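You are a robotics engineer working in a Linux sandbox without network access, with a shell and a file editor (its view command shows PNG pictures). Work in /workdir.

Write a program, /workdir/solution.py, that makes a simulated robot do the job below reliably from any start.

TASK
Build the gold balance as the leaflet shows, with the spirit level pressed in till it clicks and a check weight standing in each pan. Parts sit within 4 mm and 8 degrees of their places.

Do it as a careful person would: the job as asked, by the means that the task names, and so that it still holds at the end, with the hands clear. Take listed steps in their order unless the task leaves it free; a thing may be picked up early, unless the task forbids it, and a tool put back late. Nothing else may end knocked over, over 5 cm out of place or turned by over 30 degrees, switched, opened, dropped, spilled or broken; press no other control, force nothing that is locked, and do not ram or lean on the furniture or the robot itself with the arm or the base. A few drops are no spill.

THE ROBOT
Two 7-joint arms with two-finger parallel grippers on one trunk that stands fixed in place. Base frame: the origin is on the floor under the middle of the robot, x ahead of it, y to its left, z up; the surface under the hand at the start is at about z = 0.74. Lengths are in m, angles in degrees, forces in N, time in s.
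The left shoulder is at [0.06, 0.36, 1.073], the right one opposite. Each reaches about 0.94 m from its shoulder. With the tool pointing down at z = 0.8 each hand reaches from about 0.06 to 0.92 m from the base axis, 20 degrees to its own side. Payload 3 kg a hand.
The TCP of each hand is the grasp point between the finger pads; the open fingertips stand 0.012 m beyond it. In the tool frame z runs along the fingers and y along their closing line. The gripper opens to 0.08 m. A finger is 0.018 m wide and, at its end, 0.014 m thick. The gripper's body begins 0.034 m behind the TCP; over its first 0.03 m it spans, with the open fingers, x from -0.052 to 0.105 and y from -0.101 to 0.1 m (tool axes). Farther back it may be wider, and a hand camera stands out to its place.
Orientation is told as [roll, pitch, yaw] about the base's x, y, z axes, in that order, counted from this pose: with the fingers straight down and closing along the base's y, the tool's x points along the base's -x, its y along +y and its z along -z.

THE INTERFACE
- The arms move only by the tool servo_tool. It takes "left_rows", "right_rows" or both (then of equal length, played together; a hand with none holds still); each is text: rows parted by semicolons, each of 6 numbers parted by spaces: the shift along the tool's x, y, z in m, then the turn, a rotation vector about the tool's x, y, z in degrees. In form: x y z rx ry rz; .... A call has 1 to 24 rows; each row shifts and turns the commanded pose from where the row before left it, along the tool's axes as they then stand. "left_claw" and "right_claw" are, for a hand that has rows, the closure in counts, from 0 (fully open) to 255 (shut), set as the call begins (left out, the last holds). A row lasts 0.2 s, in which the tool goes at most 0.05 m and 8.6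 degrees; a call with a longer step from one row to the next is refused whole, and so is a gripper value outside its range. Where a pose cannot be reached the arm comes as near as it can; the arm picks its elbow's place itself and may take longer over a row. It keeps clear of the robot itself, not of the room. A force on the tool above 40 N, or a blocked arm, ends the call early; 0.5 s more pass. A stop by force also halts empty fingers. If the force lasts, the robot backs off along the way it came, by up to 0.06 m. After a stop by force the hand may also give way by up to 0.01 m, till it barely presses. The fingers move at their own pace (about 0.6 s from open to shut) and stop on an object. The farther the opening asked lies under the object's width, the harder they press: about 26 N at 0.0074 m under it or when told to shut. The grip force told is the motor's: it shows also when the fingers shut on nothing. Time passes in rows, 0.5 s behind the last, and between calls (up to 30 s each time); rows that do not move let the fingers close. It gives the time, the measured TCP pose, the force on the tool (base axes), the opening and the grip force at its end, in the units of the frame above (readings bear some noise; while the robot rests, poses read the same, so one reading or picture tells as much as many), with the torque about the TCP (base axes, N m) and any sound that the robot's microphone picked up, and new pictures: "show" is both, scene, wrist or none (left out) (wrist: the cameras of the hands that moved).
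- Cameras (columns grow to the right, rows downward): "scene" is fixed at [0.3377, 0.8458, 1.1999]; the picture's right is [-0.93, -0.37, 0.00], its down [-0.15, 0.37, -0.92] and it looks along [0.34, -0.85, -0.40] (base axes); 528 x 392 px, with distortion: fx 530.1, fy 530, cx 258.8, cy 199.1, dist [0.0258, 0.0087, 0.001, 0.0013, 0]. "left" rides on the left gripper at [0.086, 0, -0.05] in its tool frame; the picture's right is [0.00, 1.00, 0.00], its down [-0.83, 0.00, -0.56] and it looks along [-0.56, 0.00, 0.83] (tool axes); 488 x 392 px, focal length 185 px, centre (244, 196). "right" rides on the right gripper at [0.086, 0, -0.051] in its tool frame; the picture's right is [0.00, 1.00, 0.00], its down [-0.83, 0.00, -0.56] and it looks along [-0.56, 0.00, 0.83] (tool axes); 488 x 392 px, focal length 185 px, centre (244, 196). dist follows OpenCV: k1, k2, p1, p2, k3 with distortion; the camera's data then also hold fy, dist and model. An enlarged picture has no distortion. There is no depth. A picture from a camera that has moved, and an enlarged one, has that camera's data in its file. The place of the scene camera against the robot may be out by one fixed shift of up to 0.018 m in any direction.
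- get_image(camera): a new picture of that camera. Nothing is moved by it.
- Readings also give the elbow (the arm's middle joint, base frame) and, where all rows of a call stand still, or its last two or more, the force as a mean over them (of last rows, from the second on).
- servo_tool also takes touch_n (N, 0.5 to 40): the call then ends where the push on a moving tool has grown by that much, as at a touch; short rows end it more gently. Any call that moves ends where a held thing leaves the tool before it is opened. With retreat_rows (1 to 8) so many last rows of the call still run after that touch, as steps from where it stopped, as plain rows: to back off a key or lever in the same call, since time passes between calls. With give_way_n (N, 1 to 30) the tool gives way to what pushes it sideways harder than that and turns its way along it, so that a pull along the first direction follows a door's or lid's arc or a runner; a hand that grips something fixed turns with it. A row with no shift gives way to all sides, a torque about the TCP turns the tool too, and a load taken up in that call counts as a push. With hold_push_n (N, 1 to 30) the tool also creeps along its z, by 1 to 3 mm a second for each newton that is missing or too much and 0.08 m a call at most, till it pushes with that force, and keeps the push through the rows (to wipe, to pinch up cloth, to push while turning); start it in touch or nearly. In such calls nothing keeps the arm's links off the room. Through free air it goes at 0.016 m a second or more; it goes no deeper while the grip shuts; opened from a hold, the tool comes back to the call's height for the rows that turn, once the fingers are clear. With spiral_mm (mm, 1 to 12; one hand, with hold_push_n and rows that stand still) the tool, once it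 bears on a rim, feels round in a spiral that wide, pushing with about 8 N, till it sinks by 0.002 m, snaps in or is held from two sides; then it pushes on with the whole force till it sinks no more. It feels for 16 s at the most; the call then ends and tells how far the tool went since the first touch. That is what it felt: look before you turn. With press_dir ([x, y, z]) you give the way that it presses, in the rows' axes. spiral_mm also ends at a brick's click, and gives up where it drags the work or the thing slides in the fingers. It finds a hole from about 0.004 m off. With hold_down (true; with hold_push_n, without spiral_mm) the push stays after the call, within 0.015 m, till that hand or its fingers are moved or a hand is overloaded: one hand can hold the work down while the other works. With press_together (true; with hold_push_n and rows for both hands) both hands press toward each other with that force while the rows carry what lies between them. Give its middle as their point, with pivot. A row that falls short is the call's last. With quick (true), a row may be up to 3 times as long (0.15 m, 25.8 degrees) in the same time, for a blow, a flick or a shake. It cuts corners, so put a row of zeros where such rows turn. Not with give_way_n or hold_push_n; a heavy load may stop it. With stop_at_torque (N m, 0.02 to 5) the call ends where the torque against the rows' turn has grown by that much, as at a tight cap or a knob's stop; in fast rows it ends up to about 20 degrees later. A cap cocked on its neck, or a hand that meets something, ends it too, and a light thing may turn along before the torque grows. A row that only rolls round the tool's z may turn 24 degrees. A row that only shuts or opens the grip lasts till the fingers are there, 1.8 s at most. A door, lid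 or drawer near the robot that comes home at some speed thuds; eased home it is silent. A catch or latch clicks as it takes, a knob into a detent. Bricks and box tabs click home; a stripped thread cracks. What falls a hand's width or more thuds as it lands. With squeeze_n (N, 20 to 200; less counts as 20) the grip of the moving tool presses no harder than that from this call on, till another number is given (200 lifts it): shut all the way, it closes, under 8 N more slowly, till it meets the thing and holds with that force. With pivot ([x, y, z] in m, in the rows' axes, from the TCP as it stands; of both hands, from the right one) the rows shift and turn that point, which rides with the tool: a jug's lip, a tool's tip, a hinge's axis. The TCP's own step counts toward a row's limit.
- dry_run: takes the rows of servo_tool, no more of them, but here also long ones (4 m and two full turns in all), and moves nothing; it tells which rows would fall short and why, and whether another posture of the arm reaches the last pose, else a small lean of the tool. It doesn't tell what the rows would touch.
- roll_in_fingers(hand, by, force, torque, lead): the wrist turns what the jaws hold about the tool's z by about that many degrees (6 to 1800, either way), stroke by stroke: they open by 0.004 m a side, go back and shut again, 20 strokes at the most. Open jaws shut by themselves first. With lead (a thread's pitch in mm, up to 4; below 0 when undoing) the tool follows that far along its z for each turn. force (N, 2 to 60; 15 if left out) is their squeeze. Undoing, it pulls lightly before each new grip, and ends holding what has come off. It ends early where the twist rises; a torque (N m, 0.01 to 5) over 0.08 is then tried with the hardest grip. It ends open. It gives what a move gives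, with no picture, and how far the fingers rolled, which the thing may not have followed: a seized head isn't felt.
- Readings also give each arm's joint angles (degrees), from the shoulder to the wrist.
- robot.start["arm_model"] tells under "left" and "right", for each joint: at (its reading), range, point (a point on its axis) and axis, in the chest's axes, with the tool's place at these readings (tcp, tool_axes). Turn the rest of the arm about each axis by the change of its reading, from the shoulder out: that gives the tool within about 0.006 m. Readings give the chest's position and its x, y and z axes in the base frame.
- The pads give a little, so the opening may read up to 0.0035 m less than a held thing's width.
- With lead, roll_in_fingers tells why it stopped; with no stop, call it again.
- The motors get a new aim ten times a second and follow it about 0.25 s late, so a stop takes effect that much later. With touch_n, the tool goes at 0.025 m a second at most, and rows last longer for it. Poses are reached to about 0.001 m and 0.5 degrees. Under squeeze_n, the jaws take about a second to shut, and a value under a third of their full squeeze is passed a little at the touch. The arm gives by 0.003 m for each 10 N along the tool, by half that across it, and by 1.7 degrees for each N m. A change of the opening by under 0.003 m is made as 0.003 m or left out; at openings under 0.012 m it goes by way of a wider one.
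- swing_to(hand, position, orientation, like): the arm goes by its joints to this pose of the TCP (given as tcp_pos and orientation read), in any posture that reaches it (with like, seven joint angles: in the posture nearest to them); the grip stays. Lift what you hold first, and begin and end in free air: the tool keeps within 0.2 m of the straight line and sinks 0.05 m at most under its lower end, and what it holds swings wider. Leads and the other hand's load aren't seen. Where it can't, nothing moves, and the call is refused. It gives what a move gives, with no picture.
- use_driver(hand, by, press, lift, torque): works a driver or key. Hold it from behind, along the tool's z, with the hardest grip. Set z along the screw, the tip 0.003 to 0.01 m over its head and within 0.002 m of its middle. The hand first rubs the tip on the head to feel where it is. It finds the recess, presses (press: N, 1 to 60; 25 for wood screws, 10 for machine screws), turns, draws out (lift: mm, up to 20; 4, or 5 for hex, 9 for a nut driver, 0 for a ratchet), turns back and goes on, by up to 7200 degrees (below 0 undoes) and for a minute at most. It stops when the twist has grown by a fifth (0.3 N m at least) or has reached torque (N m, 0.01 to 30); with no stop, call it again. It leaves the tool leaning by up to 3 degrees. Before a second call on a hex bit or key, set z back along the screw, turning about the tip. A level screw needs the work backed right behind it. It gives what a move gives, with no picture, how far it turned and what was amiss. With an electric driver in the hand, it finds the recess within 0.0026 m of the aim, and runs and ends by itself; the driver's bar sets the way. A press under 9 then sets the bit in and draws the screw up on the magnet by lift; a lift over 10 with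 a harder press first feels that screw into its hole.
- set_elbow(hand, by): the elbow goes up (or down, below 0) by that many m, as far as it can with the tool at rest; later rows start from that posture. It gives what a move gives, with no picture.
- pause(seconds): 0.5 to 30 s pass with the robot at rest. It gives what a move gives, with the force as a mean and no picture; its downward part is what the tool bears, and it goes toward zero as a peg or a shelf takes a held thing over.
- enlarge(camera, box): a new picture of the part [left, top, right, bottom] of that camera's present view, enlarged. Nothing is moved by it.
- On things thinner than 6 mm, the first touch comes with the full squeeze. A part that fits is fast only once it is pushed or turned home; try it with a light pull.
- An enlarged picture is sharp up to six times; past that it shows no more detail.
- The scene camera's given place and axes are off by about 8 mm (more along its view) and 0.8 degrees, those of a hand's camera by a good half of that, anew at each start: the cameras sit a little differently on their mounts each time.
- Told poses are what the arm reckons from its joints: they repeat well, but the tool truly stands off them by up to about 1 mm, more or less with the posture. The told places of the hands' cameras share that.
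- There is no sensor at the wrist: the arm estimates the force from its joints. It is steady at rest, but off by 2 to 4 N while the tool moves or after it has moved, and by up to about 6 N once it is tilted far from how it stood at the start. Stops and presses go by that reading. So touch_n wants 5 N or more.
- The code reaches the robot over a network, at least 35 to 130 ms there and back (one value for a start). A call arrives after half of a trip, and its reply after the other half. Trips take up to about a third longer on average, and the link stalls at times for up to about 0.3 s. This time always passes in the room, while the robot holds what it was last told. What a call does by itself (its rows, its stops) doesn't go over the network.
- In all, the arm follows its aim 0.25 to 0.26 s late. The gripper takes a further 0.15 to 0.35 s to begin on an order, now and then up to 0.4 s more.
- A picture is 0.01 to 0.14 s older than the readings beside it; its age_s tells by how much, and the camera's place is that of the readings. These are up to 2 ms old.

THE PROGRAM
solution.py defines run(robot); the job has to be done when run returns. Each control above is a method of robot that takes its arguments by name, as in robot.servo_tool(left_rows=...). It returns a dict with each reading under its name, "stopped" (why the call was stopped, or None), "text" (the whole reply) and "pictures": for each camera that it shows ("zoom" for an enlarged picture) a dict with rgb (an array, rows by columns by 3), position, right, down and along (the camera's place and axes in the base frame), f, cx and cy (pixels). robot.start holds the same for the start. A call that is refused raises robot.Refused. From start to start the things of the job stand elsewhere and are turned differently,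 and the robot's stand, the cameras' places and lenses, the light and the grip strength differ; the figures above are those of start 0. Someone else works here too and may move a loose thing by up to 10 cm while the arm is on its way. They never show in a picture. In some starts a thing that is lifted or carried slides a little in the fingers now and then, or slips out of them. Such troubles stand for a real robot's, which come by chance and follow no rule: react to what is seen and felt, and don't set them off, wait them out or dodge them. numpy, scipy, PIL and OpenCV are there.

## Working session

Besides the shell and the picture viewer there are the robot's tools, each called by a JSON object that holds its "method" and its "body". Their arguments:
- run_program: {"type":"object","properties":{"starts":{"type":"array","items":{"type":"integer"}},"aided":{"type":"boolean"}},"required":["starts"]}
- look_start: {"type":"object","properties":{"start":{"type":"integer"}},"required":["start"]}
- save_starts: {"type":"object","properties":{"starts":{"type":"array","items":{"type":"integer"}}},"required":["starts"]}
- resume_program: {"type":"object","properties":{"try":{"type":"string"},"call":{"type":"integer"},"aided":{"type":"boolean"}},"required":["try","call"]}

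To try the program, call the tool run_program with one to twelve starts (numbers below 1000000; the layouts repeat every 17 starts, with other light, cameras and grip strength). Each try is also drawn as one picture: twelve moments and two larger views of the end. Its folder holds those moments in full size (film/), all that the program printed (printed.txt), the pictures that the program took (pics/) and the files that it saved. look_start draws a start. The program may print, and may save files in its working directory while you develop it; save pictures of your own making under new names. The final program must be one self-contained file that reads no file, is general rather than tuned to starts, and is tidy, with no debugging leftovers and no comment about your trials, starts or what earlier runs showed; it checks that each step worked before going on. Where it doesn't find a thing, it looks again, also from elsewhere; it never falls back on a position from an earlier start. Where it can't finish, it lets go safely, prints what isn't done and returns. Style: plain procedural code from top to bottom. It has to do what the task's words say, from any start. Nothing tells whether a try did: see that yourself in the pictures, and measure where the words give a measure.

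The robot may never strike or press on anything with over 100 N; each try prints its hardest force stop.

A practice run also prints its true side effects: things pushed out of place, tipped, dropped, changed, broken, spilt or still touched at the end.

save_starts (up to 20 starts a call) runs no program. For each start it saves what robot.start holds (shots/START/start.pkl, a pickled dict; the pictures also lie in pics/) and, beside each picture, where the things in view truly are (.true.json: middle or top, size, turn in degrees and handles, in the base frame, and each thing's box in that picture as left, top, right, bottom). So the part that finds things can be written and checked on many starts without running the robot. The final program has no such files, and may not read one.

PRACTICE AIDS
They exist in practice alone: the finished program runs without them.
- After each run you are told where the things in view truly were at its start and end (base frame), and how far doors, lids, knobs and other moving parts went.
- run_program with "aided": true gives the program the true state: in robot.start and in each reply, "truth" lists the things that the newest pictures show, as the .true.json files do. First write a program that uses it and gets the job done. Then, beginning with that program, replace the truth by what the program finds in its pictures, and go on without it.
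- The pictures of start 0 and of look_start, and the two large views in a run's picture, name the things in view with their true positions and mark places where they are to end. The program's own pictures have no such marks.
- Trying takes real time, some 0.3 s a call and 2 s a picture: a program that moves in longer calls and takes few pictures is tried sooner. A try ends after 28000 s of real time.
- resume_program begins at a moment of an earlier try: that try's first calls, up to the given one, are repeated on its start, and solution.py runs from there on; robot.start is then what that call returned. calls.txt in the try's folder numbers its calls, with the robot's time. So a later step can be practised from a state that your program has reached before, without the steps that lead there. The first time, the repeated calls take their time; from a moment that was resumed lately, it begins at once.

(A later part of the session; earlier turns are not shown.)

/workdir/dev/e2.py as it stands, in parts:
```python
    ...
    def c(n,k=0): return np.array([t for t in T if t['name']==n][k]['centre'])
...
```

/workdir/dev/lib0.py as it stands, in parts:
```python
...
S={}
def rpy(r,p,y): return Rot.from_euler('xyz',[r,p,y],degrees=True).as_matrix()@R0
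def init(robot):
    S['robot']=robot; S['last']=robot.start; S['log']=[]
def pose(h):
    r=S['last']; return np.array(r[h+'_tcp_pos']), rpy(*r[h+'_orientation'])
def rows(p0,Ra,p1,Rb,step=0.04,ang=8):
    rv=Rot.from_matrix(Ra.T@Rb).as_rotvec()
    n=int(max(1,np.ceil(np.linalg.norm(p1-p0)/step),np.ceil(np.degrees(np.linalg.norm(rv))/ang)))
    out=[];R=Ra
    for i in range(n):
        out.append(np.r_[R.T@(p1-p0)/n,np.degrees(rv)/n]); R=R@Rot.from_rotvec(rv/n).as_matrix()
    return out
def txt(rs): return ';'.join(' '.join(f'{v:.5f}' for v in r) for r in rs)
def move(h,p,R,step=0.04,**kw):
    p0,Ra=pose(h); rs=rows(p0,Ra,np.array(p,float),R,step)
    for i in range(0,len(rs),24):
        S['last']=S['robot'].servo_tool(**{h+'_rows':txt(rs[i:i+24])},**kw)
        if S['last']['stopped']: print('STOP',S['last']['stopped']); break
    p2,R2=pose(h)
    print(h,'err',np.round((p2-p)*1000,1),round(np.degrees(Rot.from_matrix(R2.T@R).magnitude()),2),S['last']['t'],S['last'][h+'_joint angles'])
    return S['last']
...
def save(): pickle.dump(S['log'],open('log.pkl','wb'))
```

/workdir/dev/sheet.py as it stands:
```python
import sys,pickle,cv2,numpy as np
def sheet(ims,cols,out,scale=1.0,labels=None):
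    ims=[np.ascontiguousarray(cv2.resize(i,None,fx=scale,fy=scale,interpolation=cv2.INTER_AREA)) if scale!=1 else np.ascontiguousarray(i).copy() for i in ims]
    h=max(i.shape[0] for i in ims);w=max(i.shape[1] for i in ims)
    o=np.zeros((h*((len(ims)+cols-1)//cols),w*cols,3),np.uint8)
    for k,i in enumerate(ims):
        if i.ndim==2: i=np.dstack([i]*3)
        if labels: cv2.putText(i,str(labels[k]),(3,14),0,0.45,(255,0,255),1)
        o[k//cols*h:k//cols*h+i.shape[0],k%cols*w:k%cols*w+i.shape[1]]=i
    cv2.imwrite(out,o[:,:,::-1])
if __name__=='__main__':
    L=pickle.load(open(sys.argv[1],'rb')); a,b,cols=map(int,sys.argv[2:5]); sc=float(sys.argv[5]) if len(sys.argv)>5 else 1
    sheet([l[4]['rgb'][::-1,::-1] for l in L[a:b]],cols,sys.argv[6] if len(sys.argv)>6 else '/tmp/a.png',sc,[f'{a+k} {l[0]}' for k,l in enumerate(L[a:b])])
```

{"method": "run_program", "body": {"starts": [0], "aided": true}}

```text
start 0: the program ran to its end; ended at 81 s after 66 calls; force stops 0; side effects: none; picture: runs/004_start0/film.png
truly, at the start (base frame, m): balance pillar middle [0.836, 0.11, 0.783], turned 9.0 degrees; gold balance beam middle [0.578, 0.21, 0.76], turned -98.0 degrees; index plate middle [0.652, 0.202, 0.787], turned -90.0 degrees; red pointer middle [0.653, 0.272, 0.777], turned -90.0 degrees; guide post middle [0.491, 0.255, 0.749], turned -89.0 degrees; trim collar middle [0.608, 0.144, 0.754], turned -74.0 degrees; pan carrier middle [0.815, -0.237, 0.754], turned 155.0 degrees; brass pan middle [0.622, -0.141, 0.761], turned -90.0 degrees; check weight middle [0.531, -0.286, 0.764], turned 17.0 degrees; guide post middle [0.585, 0.373, 0.783], turned -132.0 degrees; trim collar middle [0.553, 0.302, 0.754], turned 2.0 degrees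; pan carrier middle [0.822, -0.195, 0.752], turned 71.0 degrees; brass pan middle [0.596, 0.01, 0.761], turned 40.0 degrees; check weight middle [0.741, -0.342, 0.764], turned 21.0 degrees; spirit level middle [0.517, 0.309, 0.747], turned -174.0 degrees; balance base middle [0.728, 0.012, 0.761], turned -90.0 degrees
truly, at the end (base frame, m): balance pillar middle [0.836, 0.11, 0.783], turned 9.0 degrees; gold balance beam middle [0.578, 0.21, 0.76], turned -98.0 degrees; index plate middle [0.652, 0.202, 0.787], turned -90.0 degrees; red pointer middle [0.653, 0.272, 0.777], turned -90.0 degrees; guide post middle [0.491, 0.255, 0.749], turned -89.0 degrees; trim collar middle [0.608, 0.144, 0.754], turned -74.0 degrees; pan carrier middle [0.815, -0.237, 0.754], turned 155.0 degrees; brass pan middle [0.622, -0.141, 0.761], turned -90.0 degrees; check weight middle [0.531, -0.286, 0.764], turned 17.0 degrees; guide post middle [0.585, 0.373, 0.783], turned -132.0 degrees; trim collar middle [0.553, 0.302, 0.754], turned 2.0 degrees; pan carrier middle [0.822, -0.195, 0.752], turned 71.0 degrees; brass pan middle [0.596, 0.01, 0.761], turned 40.0 degrees; check weight middle [0.741, -0.342, 0.764], turned 21.0 degrees; spirit level middle [0.517, 0.309, 0.747], turned -174.0 degrees; balance base middle [0.728, 0.012, 0.761], turned -90.0 degrees
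left err [-0.08751536  0.0522      0.03430257]
left err [-0.00871536  0.0054     -0.00329743]
left err [-0.0016 -0.0013  0.002 ]
right err [-0.04131536 -0.0221      0.01460257]
right err [-0.03841536 -0.0087     -0.00739743]
right err [ 0.00187858 -0.0007     -0.00070246]
```

```bash
cd /workdir; python3 dev/sheet.py runs/004_start0/log.pkl 0 12 4 1 /tmp/a.png; python3 dev/sheet.py runs/004_start0/log.pkl 12 24 4 1 /tmp/b.png;python3 dev/sheet.py runs/004_start0/log.pkl 24 32 4 1 /tmp/c.png
```

```text
(no output)
```

View /tmp/a.png

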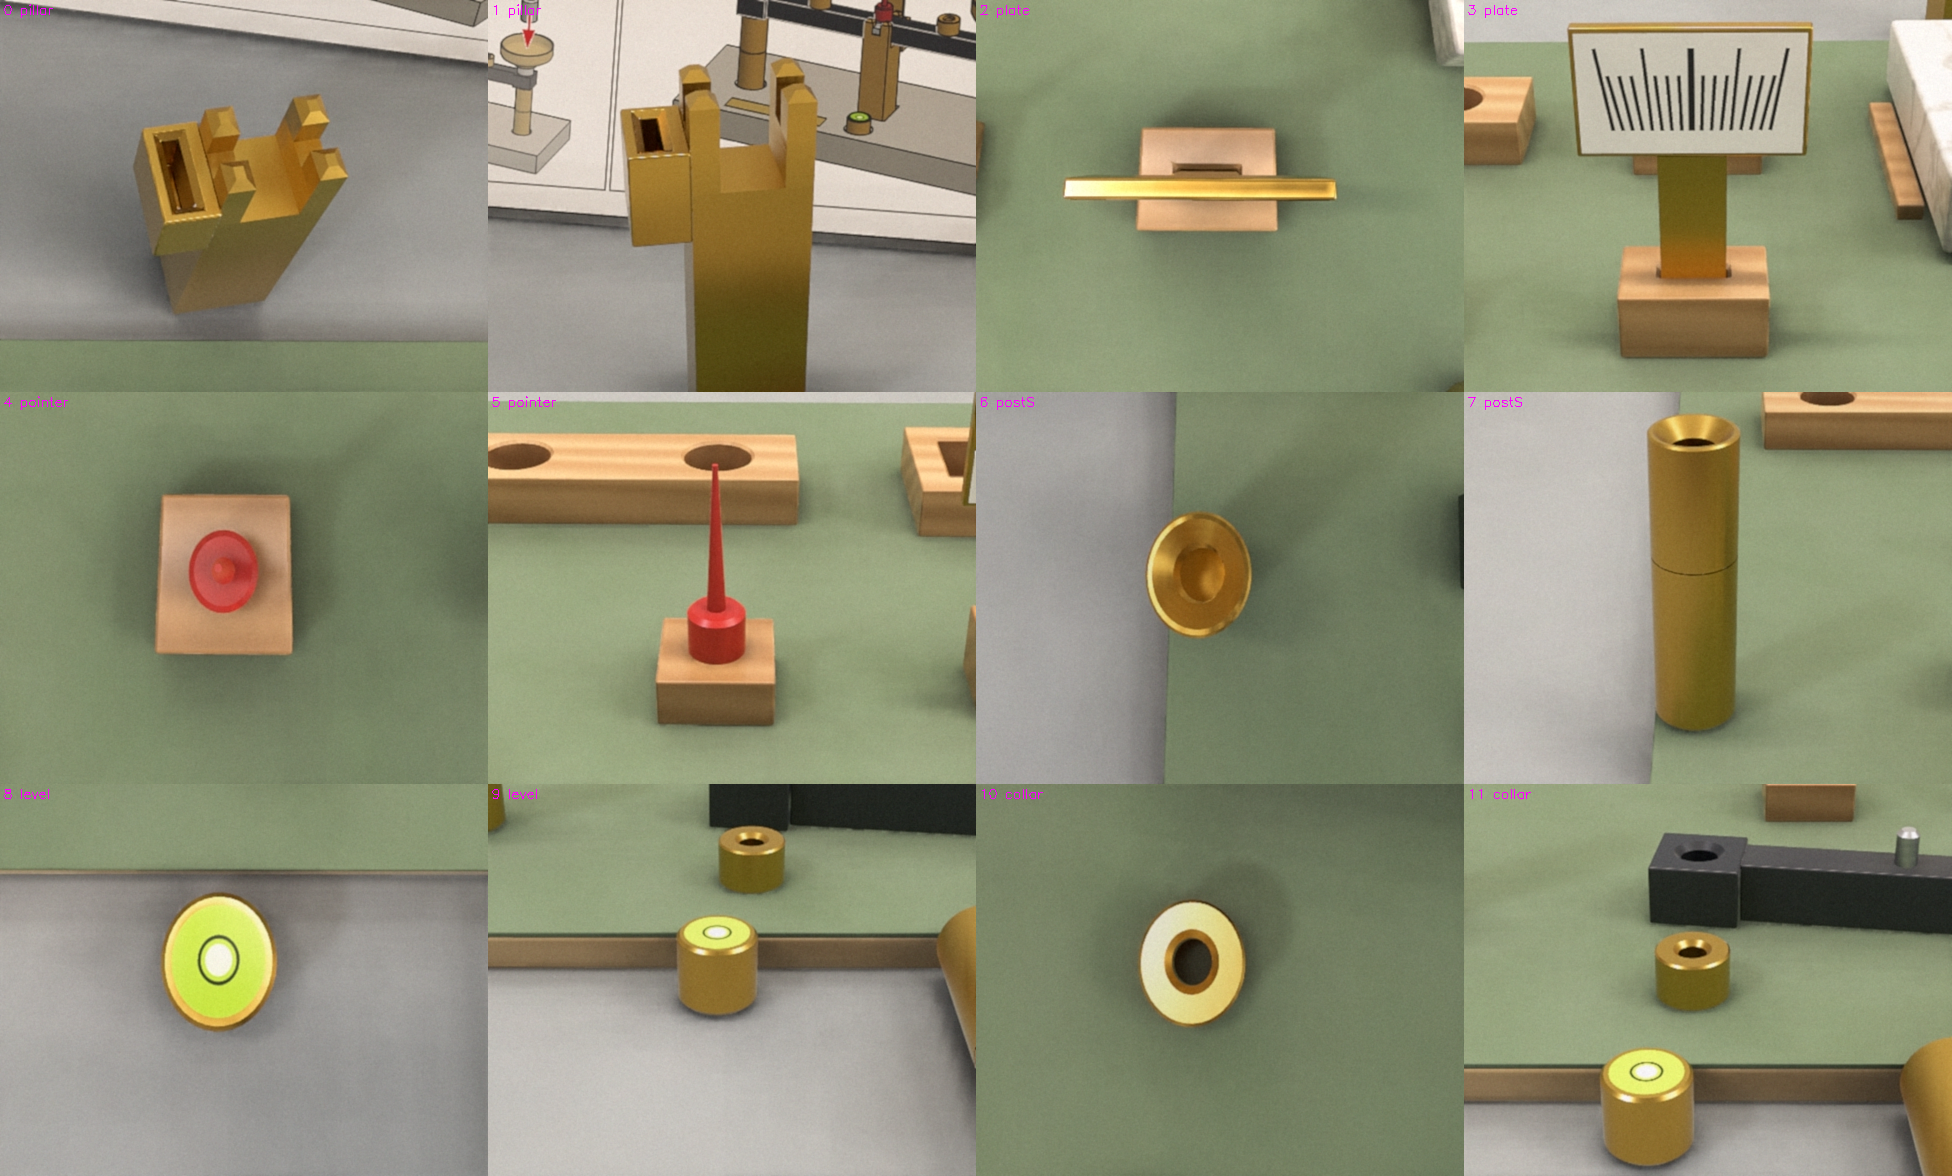

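View /tmp/b.png

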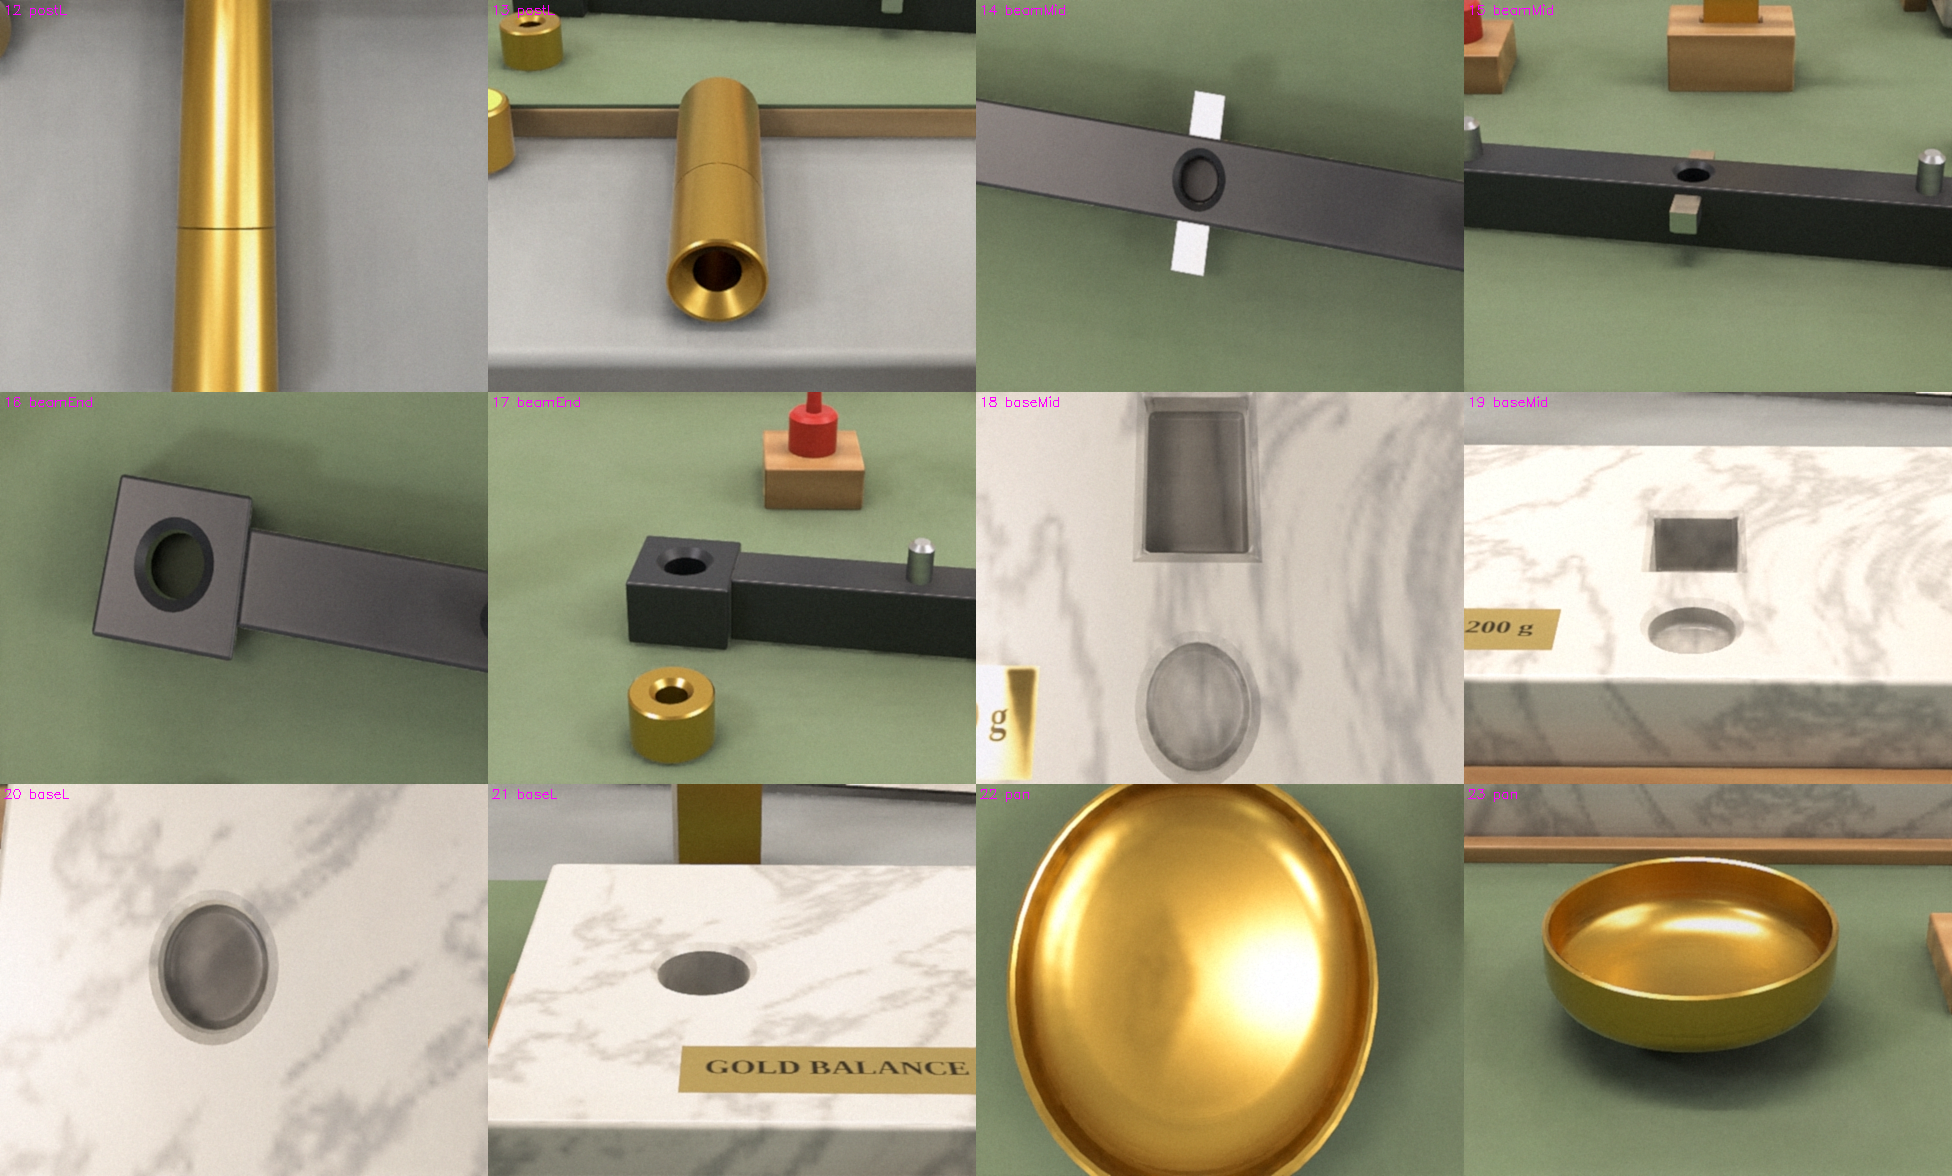

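View /tmp/c.png

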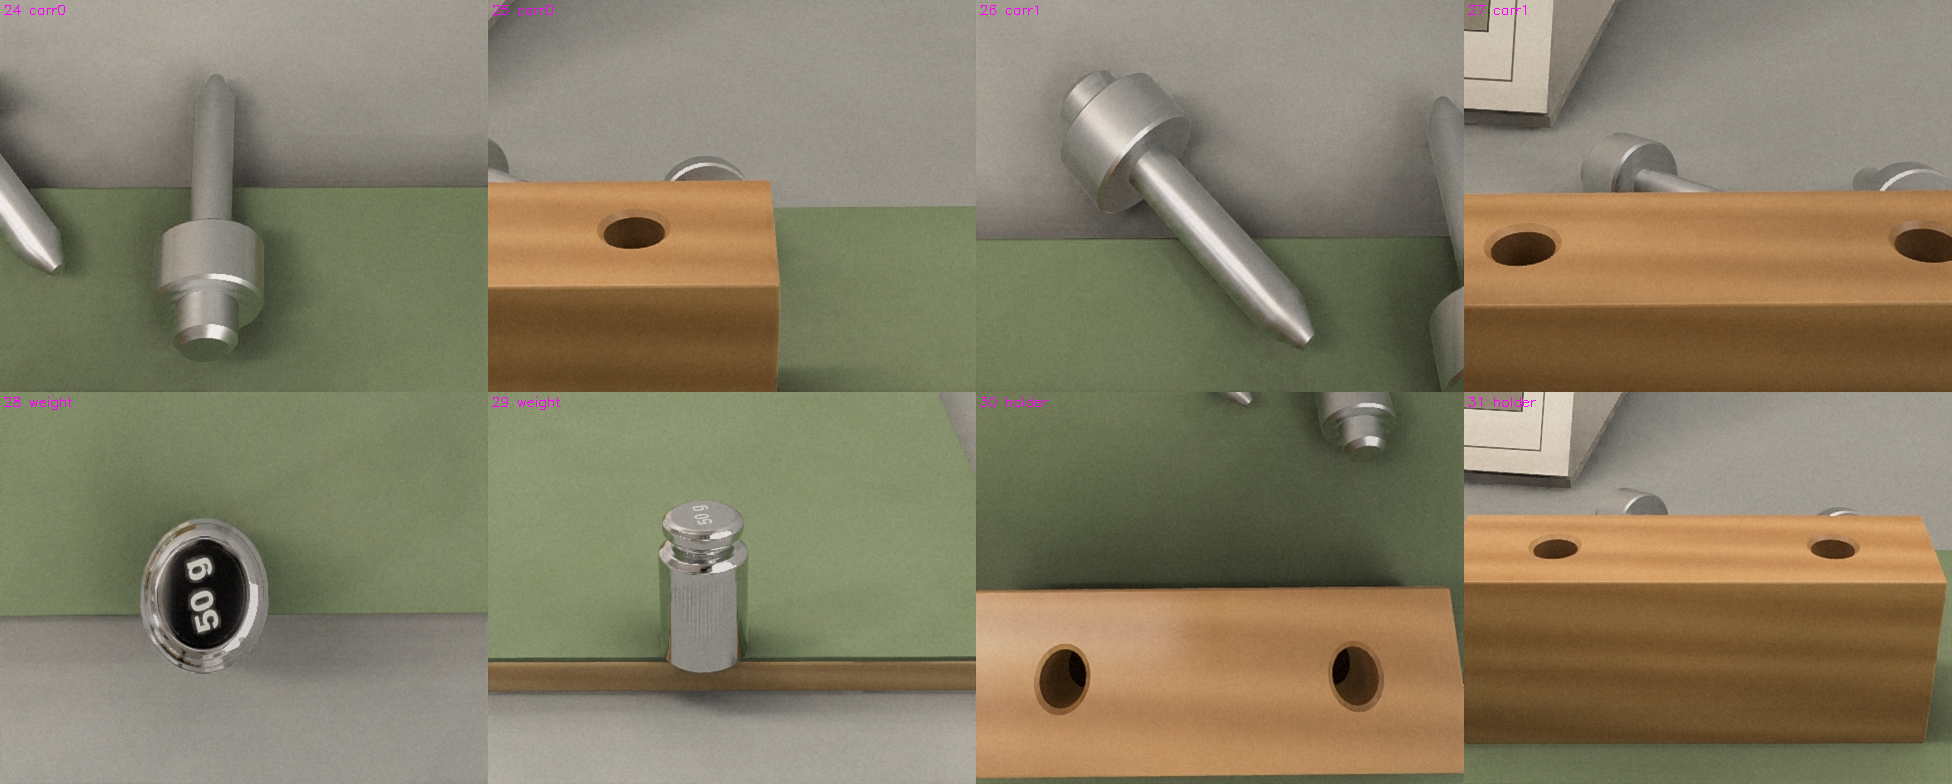

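```bash
cd /workdir; python3 - <<'E'
import pickle,sys,json
sys.path.insert(0,'dev')
from lib0 import *
from sheet import sheet
np.set_printoptions(precision=4,suppress=True,linewidth=200)
for s in range(0,17,2):
    d=pickle.load(open(f'shots/{s}/start.pkl','rb'))
    for h in ['left','right']:
        p=np.array(d[h+'_tcp_pos']);R=rpy(*d[h+'_orientation']);c=d['pictures'][h]
        print(s,h,R.T@(c['position']-p),R.T@c['along'],R.T@c['right'],c['f'],c['cx'],c['cy'],d[h+'_orientation'],d[h+'_grip_width'])
ims=[]
for s in range(17):
    d=pickle.load(open(f'shots/{s}/start.pkl','rb'))
    ims.append(d['pictures']['right']['rgb'][::-1,::-1])
sheet([ims[i] for i in [1,2,3,5,8,10,13,14,16]],3,'/tmp/a.png',1,[1,2,3,5,8,10,13,14,16])
E
```

```text
0 left [ 0.086  -0.0003 -0.0507] [-0.5613  0.0005  0.8276] [-0.0009  1.     -0.0013] 185.3 244.0 196.0 [0.0, 0.0, 0.1] 0.08
0 right [ 0.0865 -0.0001 -0.0505] [-0.5607  0.0005  0.8281] [-0.0007  1.     -0.0011] 185.3 244.0 196.0 [0.0, -0.1, 0.1] 0.08
2 left [ 0.086   0.0004 -0.0505] [-0.5615 -0.001   0.8274] [-0.0014  1.      0.0004] 185.3 244.0 196.0 [0.0, 0.0, 0.0] 0.08
2 right [ 0.0857 -0.     -0.0501] [-0.5609 -0.0009  0.8279] [-0.0012  1.      0.0002] 185.3 244.0 196.0 [0.0, -0.1, 0.2] 0.08
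4 left [ 0.0857 -0.0002 -0.0509] [-0.5622 -0.0003  0.8271] [-0.0005  1.      0.0001] 185.3 244.0 196.0 [0.0, 0.0, 0.1] 0.0801
4 right [ 0.0862  0.     -0.0501] [-0.562  -0.0008  0.8272] [-0.0012  1.      0.0002] 185.3 244.0 196.0 [0.0, 0.0, 0.0] 0.0801
6 left [ 0.0863 -0.0003 -0.0506] [-0.562   0.0006  0.8271] [-0.0009  1.     -0.0014] 185.3 244.0 196.0 [0.0, 0.0, 0.0] 0.08
6 right [ 0.0868 -0.0003 -0.0499] [-0.5628  0.0009  0.8266] [ 0.      1.     -0.0011] 185.3 244.0 196.0 [-0.1, -0.1, 0.4] 0.08
8 left [ 0.0858  0.0003 -0.0504] [-0.5615 -0.0007  0.8274] [-0.0017  1.     -0.0003] 185.3 244.0 196.0 [0.0, 0.0, 0.1] 0.0799
8 right [ 0.0859 -0.0002 -0.0501] [-0.5622 -0.0001  0.8269] [-0.0006  1.     -0.0003] 185.3 244.0 196.0 [0.0, 0.0, 0.0] 0.0799
10 left [ 0.0863  0.0003 -0.0507] [-0.5628  0.001   0.8266] [0.0017 1.     0.    ] 185.3 244.0 196.0 [0.0, 0.0, 0.0] 0.08
10 right [ 0.0861  0.0004 -0.0503] [-0.563   0.0011  0.8265] [0.0026 1.     0.0003] 185.3 244.0 196.0 [0.0, 0.0, 0.1] 0.08
12 left [ 0.0862  0.0003 -0.0506] [-0.563   0.      0.8264] [-0.0033  1.     -0.0022] 185.3 244.0 196.0 [0.0, 0.0, 0.0] 0.0801
12 right [ 0.0858  0.0001 -0.0501] [-0.5627 -0.0005  0.8266] [-0.0028  1.     -0.0013] 185.3 244.0 196.0 [0.0, -0.1, 0.1] 0.0801
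14 left [ 0.0861 -0.0003 -0.0505] [-0.5627 -0.0009  0.8267] [0.0005 1.     0.0014] 185.3 244.0 196.0 [0.0, 0.0, 0.0] 0.08
14 right [ 0.0862 -0.0001 -0.0501] [-0.5634 -0.0022  0.8261] [-0.0006  1.      0.0022] 185.3 244.0 196.0 [0.0, 0.1, 0.1] 0.08
16 left [ 0.0859  0.0006 -0.0506] [-0.5613 -0.0001  0.8276] [0.0008 1.     0.0006] 185.3 244.0 196.0 [0.0, 0.0, 0.0] 0.0799
16 right [ 0.086   0.0001 -0.0503] [-0.5619 -0.0015  0.8272] [-0.0011  1.      0.0011] 185.3 244.0 196.0 [0.0, 0.0, 0.2] 0.0799
```

View /tmp/a.png

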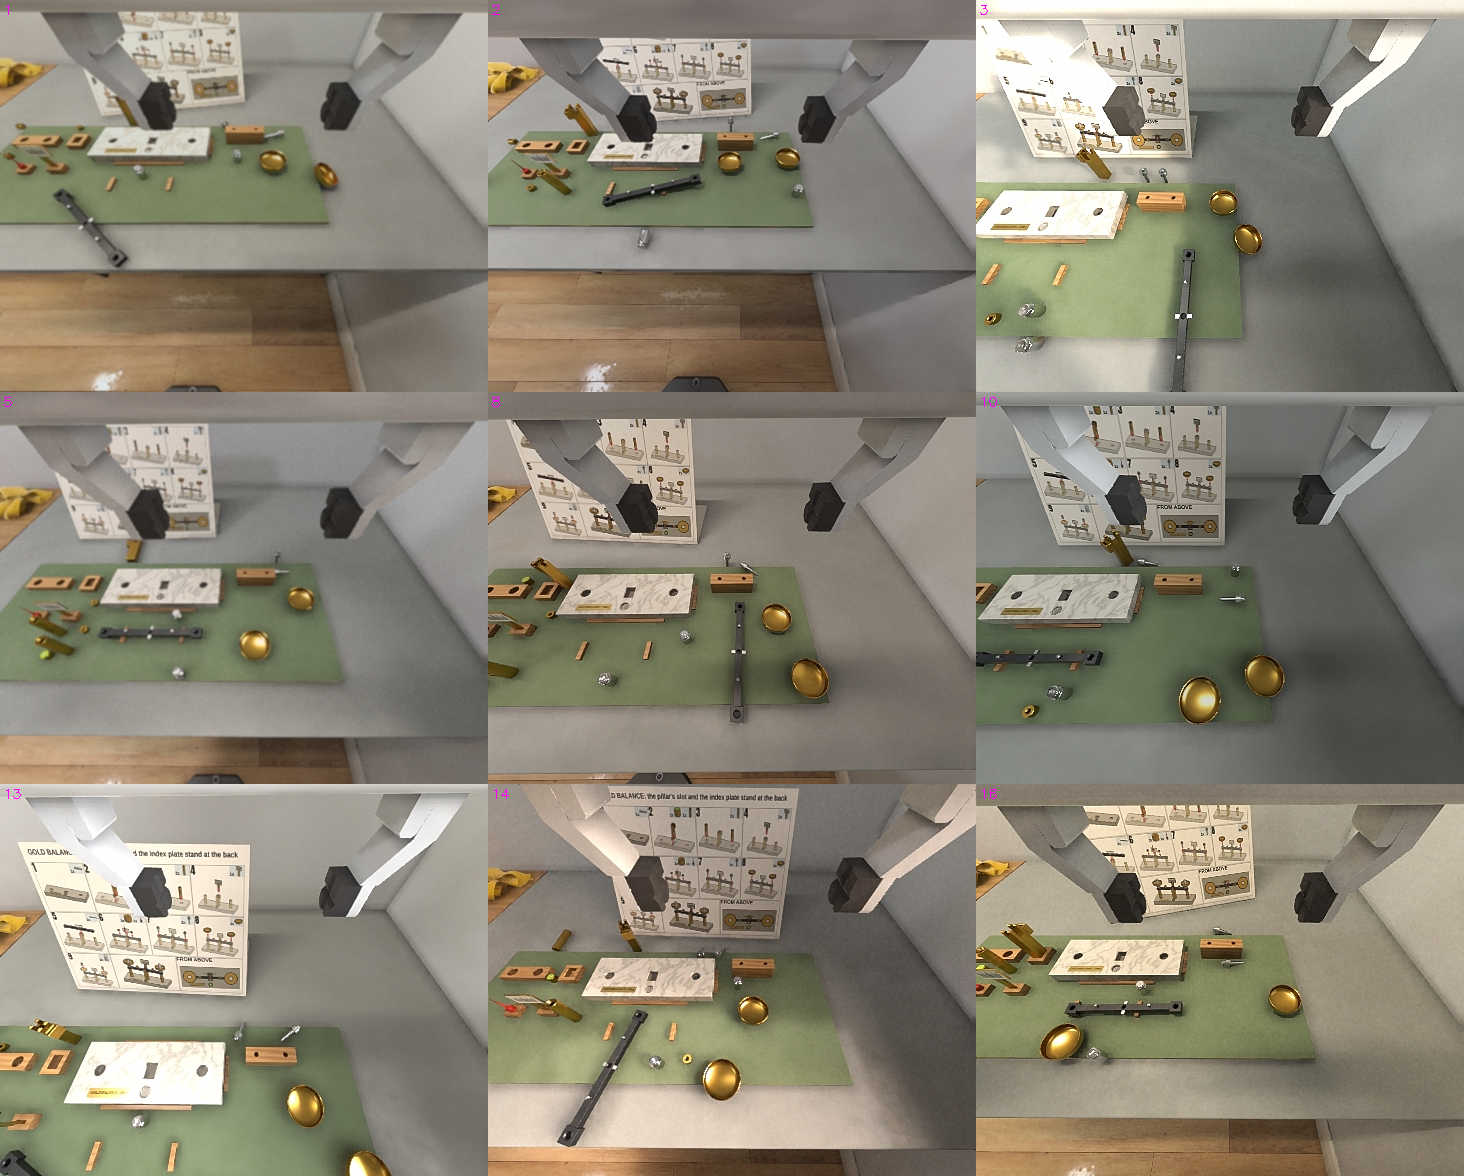

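```bash
cd /workdir; cat >> dev/lib0.py <<'E'
def both(pl,Rl,pr,Rr):
    a=rows(*pose('left'),np.array(pl,float),Rl); b=rows(*pose('right'),np.array(pr,float),Rr)
    n=max(len(a),len(b)); a+= [np.zeros(6)]*(n-len(a)); b+=[np.zeros(6)]*(n-len(b))
    for i in range(0,n,24):
        S['last']=S['robot'].servo_tool(left_rows=txt(a[i:i+24]),right_rows=txt(b[i:i+24]))
def shot(h,box,tag):
    r=S['robot'].enlarge(camera=h,box=box)
    p,R=pose(h)
    S['log'].append((tag,h,p,R,r['pictures']['zoom'],{k:v for k,v in S['last'].items() if k not in('pictures','text')}))
E
cat > dev/e3.py <<'E'
def run(robot):
    import time
    init(robot); t0=time.time()
    T=robot.start['truth']
    B=np.array([t for t in T if t['name']=='red pointer'][0]['centre'])+[0.075,-0.26,0]; B[2]=0.773
    pl,pr=pose('left')[0],pose('right')[0]
    for k,(x,pit) in enumerate([(0.506,0),(0.656,0),(0.80,-8)]):
        for j in ([0,1,2] if k%2==0 else [2,1,0]):
            both([x,0.425-0.17*j,1.0],rpy(0,pit,0),[x,-0.085-0.17*j,1.0],rpy(0,pit,0))
            for h in ['left','right']: shot(h,[122,20,366,216],'survey')
    print('real',time.time()-t0)
    for h,s in [('left',1),('right',-1)]:
        o='right' if s>0 else 'left'
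        both([0.5,0.42,1.0],rpy(0,0,0),[0.5,-0.42,1.0],rpy(0,0,0))
        P=B+[-0.01,s*0.05,0]
        for (r,p,y,d) in [(0,0,0,0.22),(0,0,-80,0.115),(0,0,0,0.115),(0,0,80,0.115),(0,-28,0,0.135),(25*s,0,0,0.135),(0,-20,-s*70,0.13),(0,12,-s*20,0.12)]:
            R=rpy(r,p,y); move(h,P-d*R[:,2],R)
            if y==0 and d==0.115:
                shot(h,[122,196,366,392],'fingers')
            shot(h,[163,115,325,245],'calib')
        move(h,[0.55,s*0.3,1.0],rpy(0,0,0))
    for i in range(2):
        r=robot.servo_tool(right_rows='0 0 0 0 0 0'); print(r['right_tcp_pos'],r['right_orientation'],r['right_ft_force'])
    print('real',time.time()-t0)
    save()
E
cat dev/lib0.py dev/e3.py | sed "s/^    print(h,'err'.*/    if np.linalg.norm(p2-p)>0.002: print(h,'err',p2-p)/" > solution.py
```

```text
(no output)
```

{"method": "run_program", "body": {"starts": [0,3,5], "aided": true}}

```text
start 0: the program ran to its end; ended at 80 s after 67 calls; force stops 0; side effects: none; picture: runs/005_start0/film.png
truly, at the start (base frame, m): balance pillar middle [0.836, 0.11, 0.783], turned 9.0 degrees; gold balance beam middle [0.578, 0.21, 0.76], turned -98.0 degrees; index plate middle [0.652, 0.202, 0.787], turned -90.0 degrees; red pointer middle [0.653, 0.272, 0.777], turned -90.0 degrees; guide post middle [0.491, 0.255, 0.749], turned -89.0 degrees; trim collar middle [0.608, 0.144, 0.754], turned -74.0 degrees; pan carrier middle [0.815, -0.237, 0.754], turned 155.0 degrees; brass pan middle [0.622, -0.141, 0.761], turned -90.0 degrees; check weight middle [0.531, -0.286, 0.764], turned 17.0 degrees; guide post middle [0.585, 0.373, 0.783], turned -132.0 degrees; trim collar middle [0.553, 0.302, 0.754], turned 2.0 degrees; pan carrier middle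 [0.822, -0.195, 0.752], turned 71.0 degrees; brass pan middle [0.596, 0.01, 0.761], turned 40.0 degrees; check weight middle [0.741, -0.342, 0.764], turned 21.0 degrees; spirit level middle [0.517, 0.309, 0.747], turned -174.0 degrees; balance base middle [0.728, 0.012, 0.761], turned -90.0 degrees
truly, at the end (base frame, m): balance pillar middle [0.836, 0.11, 0.783], turned 9.0 degrees; gold balance beam middle [0.578, 0.21, 0.76], turned -98.0 degrees; index plate middle [0.652, 0.202, 0.787], turned -90.0 degrees; red pointer middle [0.653, 0.272, 0.777], turned -90.0 degrees; guide post middle [0.491, 0.255, 0.749], turned -89.0 degrees; trim collar middle [0.608, 0.144, 0.754], turned -74.0 degrees; pan carrier middle [0.815, -0.237, 0.754], turned 155.0 degrees; brass pan middle [0.622, -0.141, 0.761], turned -90.0 degrees; check weight middle [0.531, -0.286, 0.764], turned 17.0 degrees; guide post middle [0.585, 0.373, 0.783], turned -132.0 degrees; trim collar middle [0.553, 0.302, 0.754], turned 2.0 degrees; pan carrier middle [0.822, -0.195, 0.752], turned 71.0 degrees; brass pan middle [0.596, 0.01, 0.761], turned 40.0 degrees; check weight middle [0.741, -0.342, 0.764], turned 21.0 degrees; spirit level middle [0.517, 0.309, 0.747], turned -174.0 degrees; balance job board middle [0.673, 0.012, 0.763], turned -90.0 degrees
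real 29.784998893737793
right err [-3.30000000e-03 -1.85346533e-03 -5.15512499e-05]
[0.5502, -0.2998, 1.001] [0.2, 0.4, -0.2] [2.3, 1.1, -1.8]
[0.5503, -0.2997, 1.001] [0.2, 0.4, -0.2] [2.3, 1.1, -1.8]
real 87.52244973182678

start 3: the program ran to its end; ended at 72 s after 67 calls; force stops 0; side effects: none; picture: runs/005_start3/film.png
truly, at the start (base frame, m): balance pillar middle [0.796, -0.082, 0.783], turned -9.0 degrees; gold balance beam middle [0.505, -0.319, 0.76], turned 1.0 degrees; index plate middle [0.602, 0.152, 0.787], turned -90.0 degrees; red pointer middle [0.603, 0.222, 0.777], turned -90.0 degrees; guide post middle [0.745, 0.376, 0.749], turned 177.0 degrees; trim collar middle [0.725, 0.268, 0.754], turned 43.0 degrees; pan carrier middle [0.774, -0.244, 0.765], turned 47.0 degrees; brass pan middle [0.627, -0.422, 0.755], turned 1.0 degrees; check weight middle [0.51, -0.089, 0.764], turned -131.0 degrees; guide post middle [0.486, 0.067, 0.783], turned 118.0 degrees; trim collar middle [0.499, -0.026, 0.754], turned 93.0 degrees; pan carrier middle [0.776, -0.2, 0.765], turned 9.0 degrees; brass pan middle [0.703, -0.38, 0.761], turned 12.0 degrees; check weight middle [0.469, -0.102, 0.755], turned -86.0 degrees; spirit level middle [0.532, 0.202, 0.756], turned 135.0 degrees; balance job board middle [0.623, -0.038, 0.763], turned -90.0 degrees
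truly, at the end (base frame, m): balance pillar middle [0.796, -0.082, 0.783], turned -9.0 degrees; gold balance beam middle [0.505, -0.319, 0.76], turned 1.0 degrees; index plate middle [0.602, 0.152, 0.787], turned -90.0 degrees; red pointer middle [0.603, 0.222, 0.777], turned -90.0 degrees; guide post middle [0.745, 0.376, 0.749], turned 177.0 degrees; trim collar middle [0.725, 0.268, 0.754], turned 43.0 degrees; pan carrier middle [0.774, -0.244, 0.765], turned 47.0 degrees; brass pan middle [0.627, -0.422, 0.755], turned 1.0 degrees; check weight middle [0.51, -0.089, 0.764], turned -131.0 degrees; guide post middle [0.486, 0.067, 0.783], turned 118.0 degrees; trim collar middle [0.499, -0.026, 0.754], turned 93.0 degrees; pan carrier middle [0.776, -0.2, 0.765], turned 9.0 degrees; brass pan middle [0.703, -0.38, 0.761], turned 12.0 degrees; check weight middle [0.469, -0.102, 0.755], turned -86.0 degrees; spirit level middle [0.532, 0.202, 0.756], turned 135.0 degrees; balance job board middle [0.623, -0.038, 0.763], turned -90.0 degrees
real 26.839975833892822
left err [0.0007 0.0019 0.    ]
right err [-0.002   0.0004 -0.0009]
[0.5507, -0.301, 0.9999] [-0.1, 0.1, 0.1] [-1.2, 0.4, 0.6]
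[0.5507, -0.301, 1.0] [-0.1, 0.1, 0.0] [-1.2, 0.3, 0.4]
real 81.40464997291565

start 5: the program ran to its end; ended at 74 s after 67 calls; force stops 0; side effects: none; picture: runs/005_start5/film.png
truly, at the start (base frame, m): balance pillar middle [0.818, 0.197, 0.75], turned 96.0 degrees; gold balance beam middle [0.563, 0.062, 0.768], turned -90.0 degrees; index plate middle [0.602, 0.252, 0.787], turned -90.0 degrees; red pointer middle [0.603, 0.322, 0.777], turned -90.0 degrees; guide post middle [0.568, 0.257, 0.783], turned -132.0 degrees; trim collar middle [0.639, 0.219, 0.754], turned 69.0 degrees; pan carrier middle [0.731, -0.218, 0.756], turned -168.0 degrees; brass pan middle [0.538, -0.146, 0.761], turned -94.0 degrees; check weight middle [0.488, -0.01, 0.764], turned 143.0 degrees; guide post middle [0.53, 0.221, 0.783], turned -58.0 degrees; trim collar middle [0.574, 0.211, 0.754], turned 36.0 degrees; pan carrier middle [0.772, -0.212, 0.765], turned -30.0 degrees; brass pan middle [0.642, -0.252, 0.761], turned 86.0 degrees; check weight middle [0.601, 0.016, 0.764], turned -9.0 degrees; spirit level middle [0.521, 0.255, 0.756], turned 3.0 degrees; balance job board middle [0.623, 0.062, 0.763], turned -90.0 degrees
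truly, at the end (base frame, m): balance pillar middle [0.818, 0.197, 0.75], turned 96.0 degrees; gold balance beam middle [0.563, 0.062, 0.768], turned -90.0 degrees; index plate middle [0.602, 0.252, 0.787], turned -90.0 degrees; red pointer middle [0.603, 0.322, 0.777], turned -90.0 degrees; guide post middle [0.568, 0.257, 0.783], turned -132.0 degrees; trim collar middle [0.639, 0.219, 0.754], turned 69.0 degrees; pan carrier middle [0.731, -0.218, 0.756], turned -168.0 degrees; brass pan middle [0.538, -0.146, 0.761], turned -94.0 degrees; check weight middle [0.488, -0.01, 0.764], turned 143.0 degrees; guide post middle [0.53, 0.221, 0.783], turned -58.0 degrees; trim collar middle [0.574, 0.211, 0.754], turned 36.0 degrees; pan carrier middle [0.772, -0.212, 0.765], turned -30.0 degrees; brass pan middle [0.642, -0.252, 0.761], turned 86.0 degrees; check weight middle [0.601, 0.016, 0.764], turned -9.0 degrees; spirit level middle [0.521, 0.255, 0.756], turned 3.0 degrees; balance job board middle [0.623, 0.062, 0.763], turned -90.0 degrees
real 29.173869848251343
left err [ 0.0009  0.0015 -0.001 ]
right err [ 0.0018 -0.0004 -0.001 ]
right err [0.00077866 0.001      0.00160207]
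[0.5507, -0.3007, 0.9997] [-0.1, 0.1, 0.4] [0.1, -3.0, 0.3]
[0.5507, -0.3007, 0.9997] [-0.1, 0.1, 0.4] [0.1, -3.0, 0.3]
real 85.704430103302
```

```bash
cd /workdir; ls -l --time-style=full-iso runs/*/log.pkl
```

```text
-rw-r--r-- 1 agent agent  5190214 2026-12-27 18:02:41.062739381 +0000 runs/003_start0/log.pkl
-rw-r--r-- 1 agent agent 18455259 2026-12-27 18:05:46.474731054 +0000 runs/004_start0/log.pkl
-rw-r--r-- 1 agent agent 20765757 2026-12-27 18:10:57.102717104 +0000 runs/005_start0/log.pkl
-rw-r--r-- 1 agent agent 20765615 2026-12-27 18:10:52.914717292 +0000 runs/005_start3/log.pkl
-rw-r--r-- 1 agent agent 20765620 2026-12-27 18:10:55.274717186 +0000 runs/005_start5/log.pkl
```

```bash
cd /workdir; python3 - <<'E'
import pickle,sys,json
sys.path.insert(0,'dev')
from lib0 import *
from sheet import sheet
np.set_printoptions(precision=2,suppress=True,linewidth=200)
L=pickle.load(open('runs/005_start3/log.pkl','rb'))
for tag,h,p,R,c,r in L:
    if h=='right':
        C=np.array([c['right'],c['down'],c['along']])
        print(tag,p*1000,1000*R.T@(c['position']-p),np.degrees(Rot.from_matrix((C@R).T@CR).as_rotvec()),np.round(r['right_joint angles']))
sv=[l for l in L if l[0]=='survey']
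sv.sort(key=lambda l:(-round(l[2][0],1),-l[2][1]))
sheet([l[4]['rgb'][::-1,::-1] for l in sv],6,'/tmp/a.png',0.6)
sheet([l[4]['rgb'][::-1,::-1] for l in L[18:27]],5,'/tmp/b.png',0.7)
E
```

```text
survey [ 505.2  -84.9 1000.7] [ 85.61   0.31 -49.45] [-0.15  0.05  0.01] [ 14.   1.  18. 129.  -0.  50.  32.]
survey [ 506.1 -254.8  999.2] [ 86.21  -1.12 -50.2 ] [ 0.03 -0.05  0.08] [  6. -10.   7. 141.   2.  48.  12.]
survey [ 504.7 -425.1 1000.6] [ 85.88  -0.88 -49.65] [ 0.08 -0.14  0.04] [ -3. -11.  -5. 143.  -1.  49.  -7.]
survey [ 655.9 -425.2  999.2] [ 85.39  -0.12 -50.45] [ 0.05 -0.07 -0.03] [ -2.  13.  -4. 112.   1.  55.  -7.]
survey [ 657.1 -256.3 1000.2] [ 86.17   1.36 -50.45] [-0.05 -0.14 -0.14] [  8.  14.   2. 111.  -1.  55.  10.]
survey [ 655.3  -84.5 1000.8] [ 85.93   1.03 -50.3 ] [-0.04 -0.1  -0.09] [18. 22.  7. 99. -3. 59. 27.]
survey [ 799.5  -84.  1000.4] [ 86.05  -0.06 -49.98] [-0.   -0.15 -0.01] [19. 46.  4. 62. -7. 65. 24.]
survey [ 801.2 -254.6  999.4] [ 86.01  -0.07 -49.76] [ 0.   -0.11 -0.06] [ 6. 36.  3. 80. -4. 57. 10.]
survey [ 800.5 -424.6  999.4] [ 86.04  -0.16 -50.26] [ 0.05 -0.1  -0.05] [-6. 34.  2. 82.  0. 56. -5.]
calib [666.  -87.6 992.1] [ 86.08   0.14 -50.3 ] [-0.07 -0.16  0.01] [12. 25. 14. 96. -7. 60. 28.]
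calib [668.2 -87.1 888.5] [ 86.02   0.27 -50.1 ] [-0.06 -0.09 -0.11] [ 24.  33.   0. 100.   0.  47. 104.]
fingers [667.9 -88.1 887.2] [ 86.01   0.06 -50.05] [-0.01 -0.09  0.07] [ 10.  34.  15. 100. -12.  48.  31.]
calib [667.9 -88.1 887.2] [ 86.01   0.06 -50.05] [-0.01 -0.1   0.12] [ 10.  34.  15. 100. -12.  48.  31.]
calib [667.8 -87.7 889.2] [ 86.15  -0.17 -49.9 ] [ 0.   -0.04  0.13] [ -1.  36.  29. 100. -22.  50. -42.]
calib [604.9 -88.6 892.2] [ 85.92  -0.69 -49.75] [ 0.07 -0.19  0.02] [ 36.  21. -13. 128. -46.  10.  69.]
calib [667.5 -31.1 894.8] [ 85.94  -0.04 -50.31] [ 0.06 -0.17  0.02] [ 34.  45.   0.  76. -21.  74.  42.]
calib [ 652.  -129.1  895.4] [ 87.19  -1.37 -50.39] [ 0.05 -0.1   0.11] [-16.  29.  36. 118.  -1.  26. -54.]
calib [691.7 -79.3 891.1] [ 86.1   -0.09 -50.05] [ 0.04 -0.14 -0.09] [15. 44. 13. 78. -8. 70.  8.]
```

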